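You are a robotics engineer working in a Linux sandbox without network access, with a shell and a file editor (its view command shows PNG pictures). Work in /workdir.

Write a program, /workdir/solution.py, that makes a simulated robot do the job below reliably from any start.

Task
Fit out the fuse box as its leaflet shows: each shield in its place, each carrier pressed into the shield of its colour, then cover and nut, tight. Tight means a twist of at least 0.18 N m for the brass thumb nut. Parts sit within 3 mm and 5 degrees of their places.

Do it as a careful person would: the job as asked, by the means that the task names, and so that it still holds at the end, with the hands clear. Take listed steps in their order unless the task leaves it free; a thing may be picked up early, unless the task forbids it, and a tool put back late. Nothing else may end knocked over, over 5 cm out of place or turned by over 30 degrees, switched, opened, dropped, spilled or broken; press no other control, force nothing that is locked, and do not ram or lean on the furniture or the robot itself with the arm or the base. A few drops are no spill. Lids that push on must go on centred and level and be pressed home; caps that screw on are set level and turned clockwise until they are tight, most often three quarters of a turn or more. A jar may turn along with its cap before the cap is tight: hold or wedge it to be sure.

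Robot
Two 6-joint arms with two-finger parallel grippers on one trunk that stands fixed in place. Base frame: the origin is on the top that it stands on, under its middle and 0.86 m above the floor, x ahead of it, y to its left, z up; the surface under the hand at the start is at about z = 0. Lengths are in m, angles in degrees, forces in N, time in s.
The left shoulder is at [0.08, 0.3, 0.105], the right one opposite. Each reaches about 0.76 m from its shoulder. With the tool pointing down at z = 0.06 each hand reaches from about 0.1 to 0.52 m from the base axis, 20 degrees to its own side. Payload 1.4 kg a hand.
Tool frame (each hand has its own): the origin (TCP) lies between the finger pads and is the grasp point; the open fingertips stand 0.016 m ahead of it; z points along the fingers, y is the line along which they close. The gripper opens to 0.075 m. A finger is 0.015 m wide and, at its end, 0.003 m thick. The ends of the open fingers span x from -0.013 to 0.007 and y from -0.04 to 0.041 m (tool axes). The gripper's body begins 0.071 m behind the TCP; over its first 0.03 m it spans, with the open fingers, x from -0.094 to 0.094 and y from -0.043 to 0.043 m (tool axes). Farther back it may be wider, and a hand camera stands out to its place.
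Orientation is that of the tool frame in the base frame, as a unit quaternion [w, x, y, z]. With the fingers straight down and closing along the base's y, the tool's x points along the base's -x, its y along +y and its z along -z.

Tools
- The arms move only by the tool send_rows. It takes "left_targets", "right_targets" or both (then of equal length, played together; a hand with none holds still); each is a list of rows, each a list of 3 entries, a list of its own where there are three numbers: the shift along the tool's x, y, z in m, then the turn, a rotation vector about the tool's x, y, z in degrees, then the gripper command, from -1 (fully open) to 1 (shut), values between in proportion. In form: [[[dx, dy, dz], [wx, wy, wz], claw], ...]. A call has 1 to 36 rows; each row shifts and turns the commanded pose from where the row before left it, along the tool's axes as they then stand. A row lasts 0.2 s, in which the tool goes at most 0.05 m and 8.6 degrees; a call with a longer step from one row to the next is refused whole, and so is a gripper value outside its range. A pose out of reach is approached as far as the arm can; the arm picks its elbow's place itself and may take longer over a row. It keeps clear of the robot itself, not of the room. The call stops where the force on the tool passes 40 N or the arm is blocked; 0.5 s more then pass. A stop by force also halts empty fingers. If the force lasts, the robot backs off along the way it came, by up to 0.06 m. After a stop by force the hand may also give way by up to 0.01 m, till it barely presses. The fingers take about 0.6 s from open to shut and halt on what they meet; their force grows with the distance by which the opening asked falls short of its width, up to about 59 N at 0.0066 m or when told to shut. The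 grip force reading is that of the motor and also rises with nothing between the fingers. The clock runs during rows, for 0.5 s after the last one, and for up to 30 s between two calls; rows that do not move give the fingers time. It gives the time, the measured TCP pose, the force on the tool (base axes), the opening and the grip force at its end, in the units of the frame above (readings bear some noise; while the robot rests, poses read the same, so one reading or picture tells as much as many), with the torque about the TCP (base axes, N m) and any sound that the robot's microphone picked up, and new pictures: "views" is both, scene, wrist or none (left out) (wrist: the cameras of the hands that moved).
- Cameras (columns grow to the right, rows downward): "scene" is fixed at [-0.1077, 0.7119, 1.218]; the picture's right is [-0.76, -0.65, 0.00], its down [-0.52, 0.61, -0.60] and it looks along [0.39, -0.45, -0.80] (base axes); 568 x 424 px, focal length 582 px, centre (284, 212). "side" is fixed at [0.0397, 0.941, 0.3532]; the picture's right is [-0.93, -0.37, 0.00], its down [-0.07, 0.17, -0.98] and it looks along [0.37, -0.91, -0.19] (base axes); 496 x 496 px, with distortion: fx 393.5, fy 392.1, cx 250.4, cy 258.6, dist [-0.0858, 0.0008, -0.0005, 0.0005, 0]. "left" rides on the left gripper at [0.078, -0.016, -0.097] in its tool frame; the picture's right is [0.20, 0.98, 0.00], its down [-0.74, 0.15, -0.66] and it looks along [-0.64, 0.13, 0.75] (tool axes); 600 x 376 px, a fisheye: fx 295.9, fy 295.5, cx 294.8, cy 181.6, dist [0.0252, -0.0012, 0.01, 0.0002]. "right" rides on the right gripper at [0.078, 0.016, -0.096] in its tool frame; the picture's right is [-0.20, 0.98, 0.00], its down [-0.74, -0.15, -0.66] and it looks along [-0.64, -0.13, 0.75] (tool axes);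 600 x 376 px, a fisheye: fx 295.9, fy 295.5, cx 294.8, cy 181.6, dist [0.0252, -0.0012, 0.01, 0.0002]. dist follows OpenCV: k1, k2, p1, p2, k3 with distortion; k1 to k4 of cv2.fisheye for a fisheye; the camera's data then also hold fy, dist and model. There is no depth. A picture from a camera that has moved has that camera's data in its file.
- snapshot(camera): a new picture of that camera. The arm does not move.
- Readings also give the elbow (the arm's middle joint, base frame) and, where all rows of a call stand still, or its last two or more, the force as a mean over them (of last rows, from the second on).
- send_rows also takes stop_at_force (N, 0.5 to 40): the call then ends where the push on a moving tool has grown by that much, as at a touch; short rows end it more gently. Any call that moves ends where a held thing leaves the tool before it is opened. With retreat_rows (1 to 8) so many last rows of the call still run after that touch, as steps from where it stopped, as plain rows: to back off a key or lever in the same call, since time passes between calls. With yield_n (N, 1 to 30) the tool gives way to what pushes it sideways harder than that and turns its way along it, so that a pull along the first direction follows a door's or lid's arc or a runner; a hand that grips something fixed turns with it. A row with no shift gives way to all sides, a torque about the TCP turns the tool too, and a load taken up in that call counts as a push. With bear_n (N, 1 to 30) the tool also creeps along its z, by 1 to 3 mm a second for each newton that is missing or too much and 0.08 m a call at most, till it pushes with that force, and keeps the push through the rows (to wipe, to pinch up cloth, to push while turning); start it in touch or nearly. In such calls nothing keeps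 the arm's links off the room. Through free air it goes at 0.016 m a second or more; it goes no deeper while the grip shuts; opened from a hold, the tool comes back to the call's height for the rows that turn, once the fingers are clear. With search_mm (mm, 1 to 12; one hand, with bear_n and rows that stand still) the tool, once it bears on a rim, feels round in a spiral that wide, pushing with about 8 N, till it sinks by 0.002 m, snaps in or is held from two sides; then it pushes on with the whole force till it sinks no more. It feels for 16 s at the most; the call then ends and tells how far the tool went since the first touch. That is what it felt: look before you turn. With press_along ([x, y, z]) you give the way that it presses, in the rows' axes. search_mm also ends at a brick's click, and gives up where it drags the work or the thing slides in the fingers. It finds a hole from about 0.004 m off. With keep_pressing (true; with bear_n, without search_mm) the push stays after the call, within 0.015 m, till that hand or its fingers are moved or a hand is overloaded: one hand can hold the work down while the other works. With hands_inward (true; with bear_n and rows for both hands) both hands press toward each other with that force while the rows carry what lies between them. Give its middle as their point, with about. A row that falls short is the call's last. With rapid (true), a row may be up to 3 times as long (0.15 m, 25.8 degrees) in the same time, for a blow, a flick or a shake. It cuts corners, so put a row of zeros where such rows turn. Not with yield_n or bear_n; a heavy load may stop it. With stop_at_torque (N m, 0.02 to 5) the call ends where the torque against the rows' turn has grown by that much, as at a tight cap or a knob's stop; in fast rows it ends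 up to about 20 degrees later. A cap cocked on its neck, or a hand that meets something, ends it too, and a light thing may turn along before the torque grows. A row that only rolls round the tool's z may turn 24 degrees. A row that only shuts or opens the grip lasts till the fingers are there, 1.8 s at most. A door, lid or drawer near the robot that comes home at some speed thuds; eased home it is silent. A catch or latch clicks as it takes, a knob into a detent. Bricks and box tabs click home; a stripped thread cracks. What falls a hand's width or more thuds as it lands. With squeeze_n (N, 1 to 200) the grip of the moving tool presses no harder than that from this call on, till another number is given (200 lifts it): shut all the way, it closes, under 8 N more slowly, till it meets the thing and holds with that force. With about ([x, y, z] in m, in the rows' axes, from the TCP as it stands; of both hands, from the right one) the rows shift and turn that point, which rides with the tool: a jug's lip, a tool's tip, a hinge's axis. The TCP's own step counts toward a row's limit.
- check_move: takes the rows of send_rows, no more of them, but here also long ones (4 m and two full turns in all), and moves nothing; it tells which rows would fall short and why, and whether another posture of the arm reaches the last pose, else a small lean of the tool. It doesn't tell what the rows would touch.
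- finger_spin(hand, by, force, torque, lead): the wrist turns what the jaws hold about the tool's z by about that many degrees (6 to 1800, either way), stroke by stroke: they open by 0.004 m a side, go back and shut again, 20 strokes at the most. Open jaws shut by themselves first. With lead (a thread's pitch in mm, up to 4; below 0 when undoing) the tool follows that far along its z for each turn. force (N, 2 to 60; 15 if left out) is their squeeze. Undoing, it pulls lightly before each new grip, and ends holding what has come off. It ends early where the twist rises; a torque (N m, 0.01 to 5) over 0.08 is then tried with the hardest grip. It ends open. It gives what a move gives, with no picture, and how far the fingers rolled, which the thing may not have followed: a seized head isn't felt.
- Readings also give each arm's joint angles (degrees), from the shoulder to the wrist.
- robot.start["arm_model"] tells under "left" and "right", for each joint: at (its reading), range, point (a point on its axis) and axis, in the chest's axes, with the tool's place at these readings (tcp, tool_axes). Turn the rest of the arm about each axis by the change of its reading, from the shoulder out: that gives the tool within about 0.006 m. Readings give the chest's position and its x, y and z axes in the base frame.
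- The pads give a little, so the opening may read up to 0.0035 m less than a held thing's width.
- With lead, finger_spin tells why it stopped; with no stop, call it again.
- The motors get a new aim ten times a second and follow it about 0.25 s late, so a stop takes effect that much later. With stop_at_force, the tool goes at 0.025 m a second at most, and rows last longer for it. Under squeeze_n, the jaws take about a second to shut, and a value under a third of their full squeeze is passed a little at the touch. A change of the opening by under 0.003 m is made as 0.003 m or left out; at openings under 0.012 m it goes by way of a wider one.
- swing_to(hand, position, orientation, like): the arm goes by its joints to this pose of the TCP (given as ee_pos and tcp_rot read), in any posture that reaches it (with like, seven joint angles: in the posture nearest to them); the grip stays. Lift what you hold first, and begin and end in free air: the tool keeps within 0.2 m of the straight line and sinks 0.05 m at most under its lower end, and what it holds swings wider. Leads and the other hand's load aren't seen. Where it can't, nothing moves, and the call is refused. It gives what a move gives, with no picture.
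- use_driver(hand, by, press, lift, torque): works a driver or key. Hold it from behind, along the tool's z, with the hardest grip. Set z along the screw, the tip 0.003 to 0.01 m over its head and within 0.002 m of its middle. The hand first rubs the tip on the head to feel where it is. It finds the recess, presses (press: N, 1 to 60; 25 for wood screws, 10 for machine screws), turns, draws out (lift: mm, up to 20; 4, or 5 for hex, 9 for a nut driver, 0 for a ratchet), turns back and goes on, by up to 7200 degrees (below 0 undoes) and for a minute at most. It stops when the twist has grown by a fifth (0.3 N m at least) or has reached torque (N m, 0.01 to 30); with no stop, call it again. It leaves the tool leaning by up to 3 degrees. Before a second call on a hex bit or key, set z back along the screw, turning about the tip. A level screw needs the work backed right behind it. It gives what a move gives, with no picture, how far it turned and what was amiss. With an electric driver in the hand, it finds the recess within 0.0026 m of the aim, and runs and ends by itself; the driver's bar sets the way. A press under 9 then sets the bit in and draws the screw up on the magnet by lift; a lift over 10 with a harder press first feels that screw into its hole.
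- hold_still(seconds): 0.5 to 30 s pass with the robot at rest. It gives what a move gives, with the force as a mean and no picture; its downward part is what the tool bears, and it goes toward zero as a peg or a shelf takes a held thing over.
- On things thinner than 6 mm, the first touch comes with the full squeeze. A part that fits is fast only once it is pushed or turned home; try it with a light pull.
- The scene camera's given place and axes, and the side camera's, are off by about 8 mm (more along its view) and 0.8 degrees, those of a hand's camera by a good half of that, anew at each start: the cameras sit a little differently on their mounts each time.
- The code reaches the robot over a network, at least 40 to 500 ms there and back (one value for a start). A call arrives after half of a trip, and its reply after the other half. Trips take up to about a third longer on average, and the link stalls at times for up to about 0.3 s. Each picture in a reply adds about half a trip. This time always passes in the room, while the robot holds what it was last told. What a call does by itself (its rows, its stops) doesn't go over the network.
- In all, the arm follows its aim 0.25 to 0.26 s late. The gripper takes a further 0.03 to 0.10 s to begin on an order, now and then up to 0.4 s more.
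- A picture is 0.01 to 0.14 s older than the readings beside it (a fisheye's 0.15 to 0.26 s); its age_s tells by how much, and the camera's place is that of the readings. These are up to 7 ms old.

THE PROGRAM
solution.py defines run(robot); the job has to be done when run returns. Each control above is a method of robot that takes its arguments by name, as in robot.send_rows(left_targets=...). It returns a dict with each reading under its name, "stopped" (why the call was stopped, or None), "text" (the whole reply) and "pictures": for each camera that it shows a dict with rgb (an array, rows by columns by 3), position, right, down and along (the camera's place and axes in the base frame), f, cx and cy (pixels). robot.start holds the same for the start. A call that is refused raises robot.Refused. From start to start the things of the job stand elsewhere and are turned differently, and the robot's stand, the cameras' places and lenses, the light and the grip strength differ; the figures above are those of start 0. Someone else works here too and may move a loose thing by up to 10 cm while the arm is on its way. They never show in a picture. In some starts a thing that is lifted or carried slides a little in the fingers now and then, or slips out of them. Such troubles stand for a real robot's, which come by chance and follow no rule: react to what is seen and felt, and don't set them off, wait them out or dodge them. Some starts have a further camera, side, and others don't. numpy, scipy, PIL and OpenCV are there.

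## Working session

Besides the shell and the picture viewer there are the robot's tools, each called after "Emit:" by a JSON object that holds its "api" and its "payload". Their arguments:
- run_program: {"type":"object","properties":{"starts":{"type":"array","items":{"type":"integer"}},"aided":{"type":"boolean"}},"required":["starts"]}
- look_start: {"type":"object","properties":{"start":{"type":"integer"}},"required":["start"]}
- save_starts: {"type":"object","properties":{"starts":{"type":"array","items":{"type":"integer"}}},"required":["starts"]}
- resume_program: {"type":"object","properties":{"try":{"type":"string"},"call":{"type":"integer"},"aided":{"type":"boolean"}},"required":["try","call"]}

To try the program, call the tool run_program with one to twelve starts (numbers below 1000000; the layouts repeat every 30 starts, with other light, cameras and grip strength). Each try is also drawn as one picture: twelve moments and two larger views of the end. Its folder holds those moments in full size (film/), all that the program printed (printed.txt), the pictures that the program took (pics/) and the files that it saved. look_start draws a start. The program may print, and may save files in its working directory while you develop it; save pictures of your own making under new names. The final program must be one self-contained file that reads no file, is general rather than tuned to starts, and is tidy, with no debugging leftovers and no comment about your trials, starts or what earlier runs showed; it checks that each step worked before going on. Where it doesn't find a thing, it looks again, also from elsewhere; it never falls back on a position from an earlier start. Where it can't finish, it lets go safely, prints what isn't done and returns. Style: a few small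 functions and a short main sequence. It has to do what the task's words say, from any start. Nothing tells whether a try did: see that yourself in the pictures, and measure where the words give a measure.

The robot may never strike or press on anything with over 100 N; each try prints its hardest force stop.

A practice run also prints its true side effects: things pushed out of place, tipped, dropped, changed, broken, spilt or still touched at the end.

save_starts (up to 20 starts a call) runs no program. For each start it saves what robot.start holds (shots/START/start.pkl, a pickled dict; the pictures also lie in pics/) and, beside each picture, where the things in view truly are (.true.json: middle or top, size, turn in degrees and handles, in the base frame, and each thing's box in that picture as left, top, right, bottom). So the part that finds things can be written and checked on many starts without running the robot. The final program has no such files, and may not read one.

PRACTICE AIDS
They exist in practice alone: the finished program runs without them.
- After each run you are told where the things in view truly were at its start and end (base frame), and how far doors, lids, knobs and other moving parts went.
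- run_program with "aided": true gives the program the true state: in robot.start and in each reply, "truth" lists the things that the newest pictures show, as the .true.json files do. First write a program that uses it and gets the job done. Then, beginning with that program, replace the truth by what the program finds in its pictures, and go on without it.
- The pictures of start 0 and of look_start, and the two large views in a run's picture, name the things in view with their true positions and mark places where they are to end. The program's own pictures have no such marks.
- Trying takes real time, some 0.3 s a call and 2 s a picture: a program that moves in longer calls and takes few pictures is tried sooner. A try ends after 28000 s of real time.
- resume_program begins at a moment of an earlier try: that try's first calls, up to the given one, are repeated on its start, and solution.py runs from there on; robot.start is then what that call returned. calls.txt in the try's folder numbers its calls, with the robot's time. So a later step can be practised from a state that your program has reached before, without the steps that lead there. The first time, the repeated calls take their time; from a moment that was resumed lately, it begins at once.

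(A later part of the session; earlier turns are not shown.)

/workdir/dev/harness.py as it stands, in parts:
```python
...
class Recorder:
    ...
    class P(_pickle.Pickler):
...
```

```bash
cd /workdir; cat > dev/scores.py <<'E'
import re,glob,collections,numpy as np,sys
np.set_printoptions(precision=2,suppress=True,linewidth=200)
D=collections.defaultdict(list);P=collections.defaultdict(lambda:collections.defaultdict(list))
for f in sorted(sum((glob.glob('/workdir/runs/%s_*/notes.txt'%r) for r in sys.argv[1:]),[])):
    run=f.split('/')[-2];L=open(f).read().splitlines();stage='survey';arm=''
    for i,l in enumerate(L):
        m=re.match(r'\[(\d+)\] state (\w+)',l)
        if m: stage=m[2]
        m=re.match(r'\[(\d+)\] take .* (left|right) tilt',l)
        if m: arm=m[2]
        m=re.match(r'\[(\d+)\]\s+(held )?((?:red |blue |white |yellow )?)(shield|carrier|base|cover|nut) (\d\.\d\d)',l)
        if m:
            nxt=L[i+1] if i+1<len(L) else ''
            kind='held' if m[2] else 'anchor' if ' rel ' in nxt or (i and 'held' in L[i-1]) else 'seen'
            k=(stage,arm,kind,m[4]);D[k].append((float(m[5]),run,m[1],m[3]));P[run][k].append(float(m[5]))
for k in sorted(D):
    v=np.array([a[0] for a in D[k]]);print(k,len(v),np.percentile(v,[0,1,5,25,50,90]))
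    if len(v)>20: print('      ',[(a[0],a[1][:3]+'/'+a[1][9:],a[2],a[3][:1]) for a in sorted(D[k])[:7]])
print()
for run in P:
    print(run,' '.join('%.2f'%np.median(P[run][k]) if P[run][k] else ' -- ' for k in [('survey','left','seen','shield'),('survey','left','anchor','base'),('survey','left','held','shield'),('shields','left','seen','carrier'),('shields','left','anchor','shield'),('shields','right','seen','carrier'),('shields','right','anchor','shield')]))
E
python dev/scores.py 029 034 035 037
```

```text
('carriers', 'left', 'anchor', 'base') 42 [1.05 1.05 1.06 1.09 1.11 1.15]
       [(1.05, '035/247', '481', ''), (1.06, '029/198', '483', ''), (1.06, '035/248', '518', ''), (1.08, '035/247', '478', ''), (1.09, '029/194', '471', ''), (1.09, '029/196', '516', ''), (1.09, '029/198', '486', '')]
('carriers', 'left', 'held', 'cover') 42 [0.53 0.53 0.55 0.59 0.62 0.68]
       [(0.53, '029/198', '483', ''), (0.54, '029/198', '486', ''), (0.55, '035/241', '542', ''), (0.55, '037/1003', '528', ''), (0.55, '037/1003', '531', ''), (0.56, '035/239', '478', ''), (0.56, '035/241', '545', '')]
('carriers', 'left', 'seen', 'base') 43 [0.51 0.54 0.58 0.66 0.7  0.96]
       [(0.51, '029/200', '455', ''), (0.58, '035/241', '529', ''), (0.58, '035/245', '478', ''), (0.59, '029/192', '481', ''), (0.6, '035/246', '470', ''), (0.62, '035/250', '455', ''), (0.62, '037/1003', '515', '')]
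('carriers', 'left', 'seen', 'cover') 65 [0.56 0.61 0.65 0.71 0.75 0.8 ]
       [(0.56, '035/245', '509', ''), (0.64, '029/194', '486', ''), (0.64, '035/244', '529', ''), (0.65, '035/250', '486', ''), (0.67, '029/196', '531', ''), (0.67, '029/197', '491', ''), (0.67, '029/200', '486', '')]
('cover', 'left', 'anchor', 'base') 100 [0.47 0.66 0.79 0.85 0.89 1.05]
       [(0.47, '034/235', '568', ''), (0.66, '034/235', '571', ''), (0.76, '037/1003', '720', ''), (0.79, '034/228', '600', ''), (0.79, '035/242', '522', ''), (0.79, '035/244', '579', ''), (0.79, '037/1003', '599', '')]
('cover', 'left', 'held', 'nut') 105 [0.4  0.46 0.53 0.68 0.76 0.86]
       [(0.4, '037/1003', '699', ''), (0.46, '037/1003', '823', ''), (0.47, '037/1003', '596', ''), (0.48, '037/1003', '761', ''), (0.5, '037/1003', '785', ''), (0.52, '037/1003', '599', ''), (0.55, '034/235', '543', '')]
('cover', 'left', 'seen', 'nut') 621 [0.16 0.37 0.59 0.75 0.8  0.89]
       [(0.16, '034/230', '738', ''), (0.18, '029/202', '680', ''), (0.2, '034/230', '662', ''), (0.23, '034/233', '660', ''), (0.24, '034/230', '634', ''), (0.32, '034/233', '652', ''), (0.37, '029/202', '674', '')]
('cover', 'right', 'held', 'nut') 30 [0.56 0.57 0.6  0.7  0.78 0.85]
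       [(0.56, '035/241', '586', ''), (0.6, '037/1003', '560', ''), (0.61, '029/196', '549', ''), (0.61, '035/246', '515', ''), (0.65, '034/238', '510', ''), (0.66, '034/227', '556', ''), (0.69, '029/202', '561', '')]
('cover', 'right', 'seen', 'nut') 72 [0.19 0.2  0.54 0.72 0.81 0.92]
       [(0.19, '029/202', '546', ''), (0.21, '029/196', '534', ''), (0.44, '029/202', '550', ''), (0.53, '035/241', '578', ''), (0.55, '029/196', '541', ''), (0.55, '034/230', '531', ''), (0.56, '035/241', '575', '')]
('shields', 'left', 'anchor', 'shield') 267 [0.24 0.45 0.55 0.67 0.78 0.88]
       [(0.24, '037/1000', '222', 'w'), (0.41, '029/196', '438', 'b'), (0.43, '035/246', '424', 'b'), (0.46, '029/198', '424', 'b'), (0.47, '035/242', '406', 'b'), (0.48, '029/198', '421', 'b'), (0.49, '035/242', '409', 'b')]
('shields', 'left', 'held', 'carrier') 283 [0.32 0.38 0.42 0.47 0.52 0.57]
       [(0.32, '037/1000', '222', 'w'), (0.36, '034/237', '237', 'w'), (0.38, '034/237', '234', 'w'), (0.38, '035/239', '217', 'w'), (0.4, '029/200', '361', 'r'), (0.4, '029/200', '409', 'b'), (0.41, '034/232', '237', 'w')]
('shields', 'left', 'seen', 'carrier') 312 [0.36 0.42 0.48 0.55 0.6  0.67]
       [(0.36, '029/202', '352', 'r'), (0.39, '037/1003', '301', 'r'), (0.39, '037/1003', '445', 'b'), (0.42, '029/200', '347', 'r'), (0.42, '037/1003', '331', 'r'), (0.43, '029/202', '452', 'b'), (0.44, '029/201', '410', 'b')]
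('shields', 'right', 'anchor', 'shield') 316 [0.52 0.56 0.62 0.72 0.79 0.86]
       [(0.52, '037/1000', '191', 'w'), (0.54, '037/1003', '193', 'w'), (0.55, '037/1003', '432', 'w'), (0.56, '029/193', '472', 'w'), (0.57, '035/239', '382', 'w'), (0.57, '037/1000', '194', 'w'), (0.58, '029/195', '191', 'w')]
('shields', 'right', 'held', 'carrier') 317 [0.13 0.38 0.45 0.51 0.53 0.58]
       [(0.13, '037/1000', '191', 'w'), (0.2, '037/1000', '194', 'w'), (0.37, '035/239', '337', 'r'), (0.38, '035/242', '241', 'y'), (0.4, '035/242', '238', 'y'), (0.41, '035/239', '289', 'r'), (0.41, '035/239', '334', 'r')]
('shields', 'right', 'seen', 'carrier') 308 [0.45 0.51 0.53 0.59 0.63 0.69]
       [(0.45, '035/246', '389', 'b'), (0.5, '035/248', '280', 'y'), (0.51, '029/202', '283', 'y'), (0.51, '029/203', '269', 'y'), (0.51, '034/235', '203', 'w'), (0.51, '035/243', '275', 'y'), (0.51, '035/243', '278', 'y')]
('survey', 'left', 'anchor', 'base') 461 [0.36 0.41 0.52 0.57 0.6  0.7 ]
       [(0.36, '037/1011', '64', ''), (0.36, '037/1011', '82', ''), (0.38, '037/1011', '58', ''), (0.38, '037/1011', '76', ''), (0.4, '037/1011', '70', ''), (0.42, '034/235', '49', ''), (0.44, '029/203', '49', '')]
('survey', 'left', 'held', 'shield') 466 [0.24 0.27 0.33 0.42 0.51 0.61]
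       [(0.24, '029/200', '145', 'r'), (0.25, '029/200', '121', 'b'), (0.26, '029/200', '142', 'r'), (0.26, '034/228', '142', 'r'), (0.26, '034/238', '145', 'r'), (0.27, '029/199', '130', 'b'), (0.27, '034/238', '118', 'b')]
('survey', 'left', 'seen', 'base') 228 [0.49 0.49 0.52 0.57 0.6  0.69]
       [(0.49, '029/203', '81', ''), (0.49, '034/227', '81', ''), (0.49, '037/1000', '81', ''), (0.5, '029/201', '93', ''), (0.5, '034/235', '57', ''), (0.5, '035/250', '81', ''), (0.51, '029/201', '69', '')]
('survey', 'left', 'seen', 'shield') 718 [0.03 0.39 0.44 0.53 0.6  0.82]
       [(0.03, '035/241', '111', 'y'), (0.03, '035/243', '155', 'w'), (0.05, '034/229', '59', 'y'), (0.06, '034/230', '131', 'r'), (0.1, '029/192', '97', 'w'), (0.36, '029/201', '35', 'r'), (0.39, '029/199', '35', 'r')]
('survey', 'right', 'held', 'shield') 5 [0.56 0.56 0.56 0.57 0.6  0.62]
('survey', 'right', 'seen', 'shield') 10 [0.67 0.67 0.67 0.7  0.71 0.73]
('way1', 'left', 'anchor', 'shield') 24 [0.52 0.53 0.55 0.64 0.67 0.71]
       [(0.52, '034/238', '371', 'r'), (0.55, '034/235', '381', 'r'), (0.58, '034/228', '381', 'r'), (0.61, '034/238', '368', 'r'), (0.62, '034/237', '381', 'r'), (0.63, '034/231', '381', 'r'), (0.64, '034/231', '378', 'r')]
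('way1', 'left', 'held', 'carrier') 24 [0.42 0.43 0.46 0.5  0.51 0.55]
       [(0.42, '034/228', '381', 'r'), (0.46, '034/232', '396', 'r'), (0.48, '034/232', '393', 'r'), (0.49, '034/228', '378', 'r'), (0.49, '034/234', '363', 'r'), (0.49, '034/235', '378', 'r'), (0.5, '034/229', '377', 'r')]
('way1', 'left', 'seen', 'carrier') 25 [0.36 0.38 0.44 0.53 0.56 0.68]
       [(0.36, '034/236', '347', 'r'), (0.43, '034/233', '347', 'r'), (0.49, '034/237', '367', 'r'), (0.51, '034/228', '370', 'r'), (0.51, '034/235', '367', 'r'), (0.51, '034/236', '357', 'r'), (0.53, '034/227', '377', 'r')]
('way1', 'right', 'anchor', 'shield') 32 [0.67 0.67 0.69 0.77 0.8  0.87]
       [(0.67, '034/234', '339', 'w'), (0.68, '034/237', '354', 'w'), (0.7, '034/235', '354', 'w'), (0.72, '034/237', '357', 'w'), (0.73, '034/238', '344', 'w'), (0.75, '034/234', '342', 'w'), (0.77, '034/227', '354', 'w')]
('way1', 'right', 'held', 'carrier') 32 [0.45 0.45 0.47 0.49 0.52 0.58]
       [(0.45, '034/227', '354', 'r'), (0.46, '034/227', '364', 'r'), (0.47, '034/231', '344', 'r'), (0.47, '034/234', '339', 'r'), (0.48, '034/227', '367', 'r'), (0.48, '034/231', '354', 'r'), (0.48, '034/238', '344', 'r')]
('way1', 'right', 'seen', 'carrier') 24 [0.5  0.51 0.55 0.59 0.62 0.66]
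       [(0.5, '034/227', '346', 'r'), (0.55, '034/230', '356', 'r'), (0.57, '034/230', '353', 'r'), (0.58, '034/234', '331', 'r'), (0.59, '034/229', '339', 'r'), (0.59, '034/235', '343', 'r'), (0.59, '034/236', '326', 'r')]
('way2', 'left', 'anchor', 'shield') 26 [0.46 0.48 0.55 0.64 0.71 0.78]
       [(0.46, '034/236', '313', 'r'), (0.54, '034/229', '329', 'r'), (0.56, '034/238', '313', 'r'), (0.6, '034/238', '323', 'r'), (0.61, '034/227', '333', 'r'), (0.63, '034/235', '333', 'r'), (0.63, '034/237', '333', 'r')]
('way2', 'left', 'held', 'carrier') 26 [0.43 0.43 0.45 0.51 0.54 0.6 ]
       [(0.43, '034/238', '310', 'r'), (0.44, '034/238', '320', 'r'), (0.49, '034/238', '313', 'r'), (0.5, '034/229', '326', 'r'), (0.5, '034/232', '345', 'r'), (0.5, '034/238', '323', 'r'), (0.51, '034/229', '329', 'r')]
('way2', 'left', 'seen', 'carrier') 24 [0.48 0.48 0.49 0.55 0.57 0.65]
       [(0.48, '034/236', '299', 'r'), (0.49, '034/227', '319', 'r'), (0.49, '034/235', '319', 'r'), (0.5, '034/235', '322', 'r'), (0.53, '034/233', '299', 'r'), (0.54, '034/233', '302', 'r'), (0.55, '034/228', '299', 'r')]
('way2', 'right', 'anchor', 'shield') 24 [0.69 0.7  0.72 0.76 0.8  0.86]
       [(0.69, '034/237', '306', 'w'), (0.72, '034/234', '291', 'w'), (0.74, '034/231', '296', 'w'), (0.75, '034/235', '309', 'w'), (0.75, '034/237', '309', 'w'), (0.76, '034/231', '299', 'w'), (0.76, '034/238', '286', 'w')]
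('way2', 'right', 'held', 'carrier') 24 [0.45 0.45 0.45 0.48 0.52 0.56]
       [(0.45, '034/227', '309', 'r'), (0.45, '034/238', '286', 'r'), (0.47, '034/230', '316', 'r'), (0.48, '034/230', '319', 'r'), (0.48, '034/232', '321', 'r'), (0.48, '034/233', '286', 'r'), (0.48, '034/238', '289', 'r')]
('way2', 'right', 'seen', 'carrier') 24 [0.49 0.5  0.54 0.57 0.61 0.65]
       [(0.49, '034/227', '298', 'r'), (0.54, '034/230', '308', 'r'), (0.54, '034/234', '280', 'r'), (0.54, '034/234', '283', 'r'), (0.55, '034/227', '295', 'r'), (0.55, '034/228', '278', 'r'), (0.58, '034/233', '275', 'r')]
('way3', 'left', 'anchor', 'shield') 24 [0.76 0.77 0.79 0.81 0.82 0.88]
       [(0.76, '034/238', '265', 'y'), (0.79, '034/229', '278', 'y'), (0.79, '034/229', '281', 'y'), (0.79, '034/231', '272', 'y'), (0.79, '034/237', '282', 'y'), (0.8, '034/237', '285', 'y'), (0.81, '034/235', '285', 'y')]
('way3', 'left', 'held', 'carrier') 24 [0.41 0.41 0.43 0.47 0.52 0.57]
       [(0.41, '034/229', '278', 'y'), (0.43, '034/232', '297', 'y'), (0.46, '034/233', '262', 'y'), (0.47, '034/228', '262', 'y'), (0.47, '034/229', '281', 'y'), (0.47, '034/232', '300', 'y'), (0.47, '034/234', '267', 'y')]
('way3', 'left', 'seen', 'carrier') 24 [0.42 0.43 0.45 0.5  0.54 0.59]
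       [(0.42, '034/238', '254', 'y'), (0.45, '034/227', '274', 'y'), (0.45, '034/230', '281', 'y'), (0.46, '034/230', '284', 'y'), (0.46, '034/235', '274', 'y'), (0.5, '034/228', '251', 'y'), (0.5, '034/228', '254', 'y')]
('way3', 'right', 'anchor', 'shield') 26 [0.69 0.69 0.7  0.75 0.82 0.86]
       [(0.69, '034/234', '243', 'w'), (0.7, '034/235', '258', 'w'), (0.71, '034/231', '248', 'w'), (0.73, '034/234', '246', 'w'), (0.74, '034/237', '261', 'w'), (0.75, '034/229', '257', 'w'), (0.75, '034/237', '258', 'w')]
('way3', 'right', 'held', 'carrier') 26 [0.45 0.45 0.47 0.49 0.5  0.57]
       [(0.45, '034/231', '251', 'y'), (0.46, '034/232', '276', 'y'), (0.48, '034/236', '241', 'y'), (0.49, '034/227', '248', 'y'), (0.49, '034/227', '251', 'y'), (0.49, '034/227', '258', 'y'), (0.49, '034/227', '261', 'y')]
('way3', 'right', 'seen', 'carrier') 24 [0.47 0.47 0.5  0.56 0.59 0.62]
       [(0.47, '034/233', '230', 'y'), (0.49, '034/227', '237', 'y'), (0.54, '034/227', '240', 'y'), (0.54, '034/236', '230', 'y'), (0.55, '034/228', '230', 'y'), (0.55, '034/230', '260', 'y'), (0.56, '034/228', '227', 'y')]
('way4', 'left', 'seen', 'carrier') 25 [0.47 0.47 0.48 0.53 0.56 0.62]
       [(0.47, '034/238', '455', 'w'), (0.48, '034/227', '485', 'w'), (0.49, '034/228', '465', 'w'), (0.49, '034/230', '472', 'w'), (0.5, '034/228', '462', 'w'), (0.51, '034/231', '465', 'w'), (0.53, '034/232', '477', 'w')]
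('way4', 'right', 'anchor', 'shield') 26 [0.68 0.68 0.69 0.73 0.76 0.84]
       [(0.68, '034/237', '453', 'w'), (0.69, '034/237', '450', 'w'), (0.71, '034/236', '453', 'w'), (0.72, '034/229', '449', 'w'), (0.72, '034/231', '450', 'w'), (0.72, '034/235', '453', 'w'), (0.73, '034/227', '473', 'w')]
('way4', 'right', 'held', 'carrier') 26 [0.49 0.49 0.5  0.53 0.55 0.59]
       [(0.49, '034/227', '463', 'w'), (0.5, '034/227', '473', 'w'), (0.51, '034/232', '465', 'w'), (0.52, '034/232', '468', 'w'), (0.52, '034/237', '453', 'w'), (0.53, '034/227', '460', 'w'), (0.53, '034/231', '450', 'w')]
('way4', 'right', 'seen', 'carrier') 24 [0.62 0.62 0.62 0.65 0.68 0.7 ]
       [(0.62, '034/227', '452', 'w'), (0.62, '034/237', '442', 'w'), (0.63, '034/238', '429', 'w'), (0.64, '034/232', '457', 'w'), (0.64, '034/233', '429', 'w'), (0.65, '034/230', '452', 'w'), (0.65, '034/231', '442', 'w')]
('way5', 'left', 'anchor', 'shield') 26 [0.43 0.44 0.48 0.56 0.58 0.66]
       [(0.43, '034/238', '416', 'b'), (0.48, '034/231', '429', 'b'), (0.48, '034/238', '419', 'b'), (0.54, '034/227', '439', 'b'), (0.54, '034/231', '426', 'b'), (0.56, '034/235', '426', 'b'), (0.56, '034/235', '429', 'b')]
('way5', 'left', 'held', 'carrier') 26 [0.43 0.43 0.45 0.49 0.51 0.56]
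       [(0.43, '034/238', '416', 'b'), (0.45, '034/231', '429', 'b'), (0.46, '034/232', '444', 'b'), (0.46, '034/238', '419', 'b'), (0.47, '034/229', '422', 'b'), (0.49, '034/228', '429', 'b'), (0.49, '034/231', '426', 'b')]
('way5', 'left', 'seen', 'carrier') 25 [0.4  0.41 0.46 0.58 0.64 0.68]
       [(0.4, '034/236', '405', 'b'), (0.44, '034/233', '405', 'b'), (0.54, '034/227', '425', 'b'), (0.55, '034/232', '430', 'b'), (0.56, '034/228', '415', 'b'), (0.57, '034/228', '418', 'b'), (0.58, '034/227', '428', 'b')]
('way5', 'right', 'anchor', 'shield') 26 [0.64 0.65 0.69 0.74 0.78 0.81]
       [(0.64, '034/237', '405', 'w'), (0.69, '034/236', '395', 'w'), (0.71, '034/234', '387', 'w'), (0.71, '034/236', '392', 'w'), (0.72, '034/235', '405', 'w'), (0.73, '034/227', '415', 'w'), (0.74, '034/229', '401', 'w')]
('way5', 'right', 'held', 'carrier') 26 [0.47 0.47 0.48 0.51 0.55 0.57]
       [(0.47, '034/238', '395', 'b'), (0.48, '034/238', '392', 'b'), (0.49, '034/232', '417', 'b'), (0.5, '034/230', '415', 'b'), (0.5, '034/231', '405', 'b'), (0.51, '034/227', '412', 'b'), (0.51, '034/229', '401', 'b')]
('way5', 'right', 'seen', 'carrier') 24 [0.46 0.47 0.51 0.55 0.61 0.67]
       [(0.46, '034/234', '379', 'b'), (0.51, '034/232', '409', 'b'), (0.52, '034/237', '394', 'b'), (0.53, '034/227', '404', 'b'), (0.53, '034/233', '374', 'b'), (0.54, '034/227', '401', 'b'), (0.55, '034/234', '376', 'b')]
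('way6', 'left', 'anchor', 'base') 28 [1.06 1.07 1.08 1.11 1.14 1.16]
       [(1.06, '034/231', '508', ''), (1.08, '034/231', '505', ''), (1.09, '034/238', '481', ''), (1.1, '034/234', '483', ''), (1.1, '034/235', '488', ''), (1.11, '034/228', '491', ''), (1.11, '034/229', '484', '')]
('way6', 'left', 'held', 'cover') 29 [0.49 0.49 0.51 0.58 0.62 0.69]
       [(0.49, '034/235', '488', ''), (0.5, '034/229', '487', ''), (0.52, '034/228', '488', ''), (0.54, '034/229', '484', ''), (0.56, '034/230', '501', ''), (0.56, '034/235', '491', ''), (0.58, '034/228', '491', '')]
('way6', 'left', 'seen', 'base') 29 [0.54 0.55 0.58 0.62 0.69 0.98]
       [(0.54, '034/235', '475', ''), (0.57, '034/227', '495', ''), (0.59, '034/237', '475', ''), (0.61, '034/228', '475', ''), (0.61, '034/229', '471', ''), (0.61, '034/229', '527', ''), (0.62, '034/231', '475', '')]
('way6', 'left', 'seen', 'cover') 45 [0.57 0.58 0.64 0.73 0.76 0.82]
       [(0.57, '034/229', '558', ''), (0.6, '034/235', '506', ''), (0.64, '034/228', '521', ''), (0.65, '034/237', '523', ''), (0.66, '034/238', '496', ''), (0.68, '034/229', '532', ''), (0.68, '034/235', '480', '')]

029_start192 0.58 0.66 0.52 0.65 0.74 0.62 0.83
029_start193 0.62 0.60 0.53 0.63 0.76 0.61 0.66
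029_start194 0.65 0.59 0.54 0.60 0.78 0.64 0.85
029_start195 0.63 0.64 0.54 0.67 0.88 0.61 0.67
029_start196 0.60 0.59 0.54 0.59 0.72 0.63 0.79
029_start197 0.60 0.62 0.52 0.58 0.75 0.61 0.81
029_start198 0.58 0.61 0.52 0.56 0.74 0.63 0.85
029_start199 0.54 0.61 0.48 0.58 0.82 0.64 0.81
029_start200 0.54 0.56 0.45 0.57 0.69 0.64 0.80
029_start201 0.55 0.56 0.42 0.53 0.78 0.64 0.74
029_start202 0.62 0.62 0.56 0.57 0.79 0.65 0.79
029_start203 0.60 0.60 0.48 0.57 0.90 0.62 0.82
034_start227 0.60 0.58 0.45 0.58 0.88 0.67 0.78
034_start228 0.56 0.57 0.47 0.58 0.84 0.68 0.85
034_start229 0.61 0.62 0.51 0.62 0.86 0.67 0.78
034_start230 0.60 0.61 0.49 0.57 0.89 0.64 0.80
034_start231 0.60 0.59 0.48 0.55 0.81 0.56 0.75
034_start232 0.66 0.57 0.50 0.59 0.88 0.56 0.82
034_start233 0.59 0.60 0.48 0.65 0.89 0.65 0.84
034_start234 0.59 0.59 0.57 0.65 0.88 0.65 0.70
034_start235 0.56 0.60 0.43 0.62 0.88 0.56 0.74
034_start236 0.57 0.60 0.47 0.64 0.86 0.66 0.85
034_start237 0.58 0.59 0.51 0.63 0.87 0.62 0.74
034_start238 0.52 0.59 0.42 0.59 0.83 0.61 0.82
035_start239 0.59 0.65 0.53 0.61 0.76 0.58 0.71
035_start240 0.66 0.60 0.52 0.67 0.76 0.60 0.84
035_start241 0.52 0.58 0.48 0.55 0.71 0.66 0.78
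035_start242 0.55 0.63 0.52 0.60 0.66 0.61 0.79
035_start243 0.63 0.60 0.55 0.65 0.81 0.56 0.72
035_start244 0.61 0.61 0.51 0.64 0.67 0.60 0.72
035_start245 0.62 0.57 0.54 0.63 0.76 0.60 0.85
035_start246 0.61 0.58 0.51 0.62 0.70 0.60 0.69
035_start247 0.61 0.66 0.52 0.56 0.79 0.61 0.81
035_start248 0.62 0.62 0.54 0.57 0.71 0.60 0.79
035_start249 0.62 0.63 0.54 0.58 0.78 0.64 0.79
035_start250 0.52 0.59 0.48 0.60 0.69 0.66 0.78
037_start1000 0.57 0.57 0.48 0.56 0.24 0.69 0.54
037_start1003 0.61 0.61 0.49 0.55 0.74 0.61 0.66
037_start1011 0.44 0.38 0.42  --   --   --   -- 
```

```bash
cd /workdir; for d in runs/0{29,33,34,35,37}_*; do grep -B9 "caught on an edge" $d/notes.txt | grep "held\| rel\|down\|shield 0" | cut -c1-140 | sed "s|^|${d:5:3}/${d:14} |"; done | awk '{print}' | head -70; cat dev/slides.py | head -30
```

```text
029/193 [223]     held white carrier 0.51  [ 0.5 -0.   0.3 -0.  -0.3 -0. ]
029/193 [223]     white shield 0.69 41 [-0.1  0.4  1.6 -0.1 -0.1  0.3]
029/193 [223]    rel [ 1.1 -0.7 18.   0.2 -0.5 -0.1] TRUE [ 0.5 -0.5 17.  -0.   1. ]
029/193 [226]    down [-0.4  0.2 11.1  0.1  0.5 -0.3] [-0.3  2.1 14.1] []
029/193 [472]     held white carrier 0.45  [-0.4 -0.1 -0.3 -0.   0.1 -0. ]
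029/193 [472]     white shield 0.56 19 [-0.5 -1.7  0.6  0.  -0.2  0.3]
029/193 [472]    rel [ 3.4  0.3 16.6 -0.4 -0.6 -0.4] TRUE [ 2.4  0.6 14.  -1.   1. ]
029/193 [475]    down [ 2.7 -0.3 11.8  0.1  0.  -0.2] [ 0.7  2.4 17.7] []
033/221 [233]    down [ 1.5 -0.2  4.6  0.2  0.1  0.1] [1.1 1.1 5. ] []
033/221 [238]    down [-1.4  0.2  4.2 -0.  -0.1  0. ] [-0.7 -0.3  4.7] []
033/221 [243]    down [-0.1 -0.3  4.3  0.  -0.  -0.1] [-1.1  1.8  2.7] []
033/221 [243]    down [-0.1 -0.3  4.3  0.  -0.  -0.1] [-1.1  1.8  2.7] []
033/221 [319]    down [ 1.1 -0.7  4.6  0.   0.1 -0.1] [0.3 0.5 2.9] []
033/221 [324]    down [-0.9  0.1  4.1 -0.1 -0.  -0. ] [-1.9  0.6  3.1] []
033/221 [329]    down [ 0.6 -0.4  4.5 -0.1 -0.1 -0.2] [1.1 0.1 4.4] []
033/221 [329]    down [ 0.6 -0.4  4.5 -0.1 -0.1 -0.2] [1.1 0.1 4.4] []
033/222 [365]     held white carrier 0.53  [ 0.3 -0.1  0.1 -0.   0.1 -0. ]
033/222 [365]     white shield 0.63 60 [-0.7 -2.   0.1 -0.1 -0.3  0.2]
033/222 [365]    rel [ 1.1  0.7 20.4  0.1  0.2 -0.1] TRUE [ 0.5  0.4 20.   1.   2. ]
033/222 [368]    down [-7.   2.3 11.5  0.9  1.4  0.2] [ 0.4 -1.9  4.6] []
033/224 [348]    down [ 1.3 -0.7  1.7 -0.   0.1 -0.3] [1.2 0.5 3.1] []
033/224 [353]    down [-2.7 -1.3  4.9  0.   0.   0.1] [-1.6  0.9  3.7] []
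033/224 [358]    down [-1.  -0.8  4.  -0.1  0.1  0.2] [-1.6  1.6  2.1] []
033/224 [358]    down [-1.  -0.8  4.  -0.1  0.1  0.2] [-1.6  1.6  2.1] []
034/227 [217]     held white carrier 0.47  [-0.1  0.1  0.3  0.   0.1 -0.1]
034/227 [217]     white shield 0.89 44 [ 0.3  0.  -0.1  0.  -0.   0.1]
034/227 [217]    rel [-0.9 -0.7 21.6  0.   0.   0.3] TRUE [-1.7 -0.7 21.   0.   2. ]
034/227 [220]    down [-2.1 -2.8  9.7 -0.   0.4 -0.5] [ 1.3 -1.6 24.4] []
034/227 [251]     held yellow carrier 0.49  [-0.7  0.1 -0.4 -0.1 -0.1 -0. ]
034/227 [251]     white shield 0.82 64 [ 0.2  0.1  1.  -0.  -0.2 -0.1]
034/227 [251]    rel [ 0.5  0.8 17.7 -0.1  0.2  0.1] TRUE [ 1.4  0.3 17.   0.   1. ]
034/227 [254]    down [ 1.  -0.6 10.3  0.4  0.8  0.1] [-0.1  0.  10. ] []
034/227 [357]     held red carrier 0.50  [-0.3  0.1 -0.4 -0.1 -0.4 -0. ]
034/227 [357]     white shield 0.80 68 [ 1.  -0.   0.3 -0.2 -0.1  0.3]
034/227 [357]    rel [-0.3  1.2 18.5  0.4 -0.4 -0.4] TRUE [ 1.5  1.3 19.  -1.   0. ]
034/227 [360]    down [ 0.5 -0.1 10.3  0.5  0.7 -0.2] [ 0.5  0.  10. ] []
034/227 [463]     held white carrier 0.49  [-0.   0.1 -0.2 -0.1 -0.3 -0. ]
034/227 [463]     white shield 0.76 68 [ 0.8  0.1 -0.1 -0.2 -0.2  0.3]
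034/227 [463]    rel [ 0.3 -0.  19.9 -0.  -0.4 -0.5] TRUE [ 1.2 -0.7 20.   0.   1. ]
034/227 [466]    down [ 0.6 -0.1 10.5  0.4  0.5  0.1] [ 0.  -0.8 10.2] []
034/228 [337]     held red carrier 0.60  [-0.4  0.1 -0.3 -0.   0.  -0. ]
034/228 [337]     white shield 0.82 49 [-0.  -0.2  0.6 -0.1 -0.   0. ]
034/228 [337]    rel [ 0.7  0.1 19.1  0.3  0.1  0. ] TRUE [ 1.3  0.2 19.   0.   0. ]
034/228 [340]    down [ 0.6 -1.3  9.8  0.4  0.4 -0. ] [ 1.4  1.  12.6] []
034/228 [347]     held red carrier 0.60  [-0.2  0.1 -0.1 -0.   0.   0. ]
034/228 [347]     white shield 0.80 49 [-0.4 -0.8  0.1 -0.   0.1  0. ]
034/228 [347]    rel [ 1.1 -0.3 19.3  0.1 -0.  -0.1] TRUE [ 2.3  0.  20.   0.   0. ]
034/228 [350]    down [ 0.1 -0.9  9.6  0.2  0.4 -0.1] [ 1.3  0.  12.9] []
034/229 [503]    down [-1.1  1.   5.6  0.6  0.2 -0. ] [-1.1  1.1  2.9] []
034/229 [508]    down [-0.2  1.7  5.5  0.5 -0.1 -0.2] [-0.9  0.5  2.3] []
034/229 [513]    down [ 0.4  0.4  5.4  0.3 -0.2 -0.1] [ 1.5 -0.3  3.9] []
034/229 [513]    down [ 0.4  0.4  5.4  0.3 -0.2 -0.1] [ 1.5 -0.3  3.9] []
034/230 [214]     held white carrier 0.50  [ 0.1  0.1  0.  -0.  -0.1  0. ]
034/230 [214]     white shield 0.81 50 [-0.1 -1.   0.9 -0.1 -0.1 -0. ]
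034/230 [214]    rel [-0.  -0.4 18.8  0.3  0.1 -0. ] TRUE [ 0.4 -0.9 19.  -1.   1. ]
034/230 [217]    down [ 2.1  0.2  9.4  0.3  0.3 -0.3] [ 0.2  0.2 14.6] []
034/231 [347]     held red carrier 0.55  [ 0.3  0.   0.1 -0.  -0.2 -0. ]
034/231 [347]     white shield 0.79 48 [ 0.3 -0.   0.6 -0.  -0.1 -0.2]
034/231 [347]    rel [ 0.9  0.7 18.6  0.  -0.   0.2] TRUE [ 1.1 -0.  18.  -0.   1. ]
034/231 [350]    down [-0.6  0.2 10.3  0.1  0.5 -0. ] [ 0.7  0.1 15.7] []
034/233 [385]     held blue carrier 0.55  [-0.1  0.2 -0.1 -0.1 -0.  -0.1]
034/233 [385]     white shield 0.81 46 [ 0.5  2.3  0.2 -0.1 -0.1 -0.4]
034/233 [385]    rel [ 1.4 -2.5 19.1 -0.  -0.2  0.2] TRUE [ 1.5 -3.6 19.  -1.   0. ]
034/233 [388]    down [ 1.4 -0.8 10.2  0.3  0.7 -0. ] [ 0.4  0.6 14.4] []
034/234 [414]     held blue carrier 0.51  [ 0.1  0.1 -0.  -0.  -0.   0. ]
034/234 [414]     blue shield 0.65 29 [-0.1  0.2  0.   0.  -0.   0.1]
034/234 [414]    rel [-0.3 -0.5 20.6  0.   0.2 -0. ] TRUE [-0.8 -0.9 20.  -0.   0. ]
034/234 [417]    down [ 0.5  0.  10.4  0.4 -0.4 -0.4] [-0.4 -2.8 21.2] []
034/237 [194]     held white carrier 0.56  [ 0.   0.1 -0.1 -0.  -0.3  0. ]
034/237 [194]     white shield 0.68 62 [ 0.5 -0.5  0.7 -0.2 -0.1  0.1]
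# true pose of the held thing relative to the read tool pose, at each look of a carry
from common import *
import glob,sys
for d in sorted(glob.glob(f'/workdir/runs/{sys.argv[1]}_*')):
    run=d.split('/')[-1];L=pickle.load(open(d+'/log.pkl','rb'));b=load_state(run+'/survey');ref={};out=[]
    for i,(n,k,r) in enumerate(L):
        for a in b.arms:
            if a.side+'_ee_pos' not in r or i<33: continue
            w=r[a.side+'_grip_width']*1000;f=r[a.side+'_grip_force']
            if f<8: ref.pop(a.side,None);continue
            if not r.get('truth') or a.side not in r['pictures']: continue
            a.joints=[0,1,3,4,5,6];a.update(r);T=a.pose();tip=apply(T,np.array([0,0,16.]))
            kind='nut' if w<30 else 'carrier' if w<44.3 else 'shield' if w<50 else 'cover'
            ts=[t for t in r['truth'] if t['name'].endswith(kind)]
            if not ts: continue
            t=min(ts,key=lambda t:norm(np.array(t['centre'])*1000-tip));p=apply(inv(T),np.array(t['centre'])*1000)
            if a.side in ref and (norm(p-ref[a.side][0])>1.8 or abs(t['tilt']-ref[a.side][1])>2): out.append(f'  [{i}] {a.side} {t["name"]} moved {p-ref[a.side][0]} tilt {ref[a.side][1]}->{t["tilt"]}')
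            ref[a.side]=(p,t['tilt'])
    print(run,*out,sep='\n')
```

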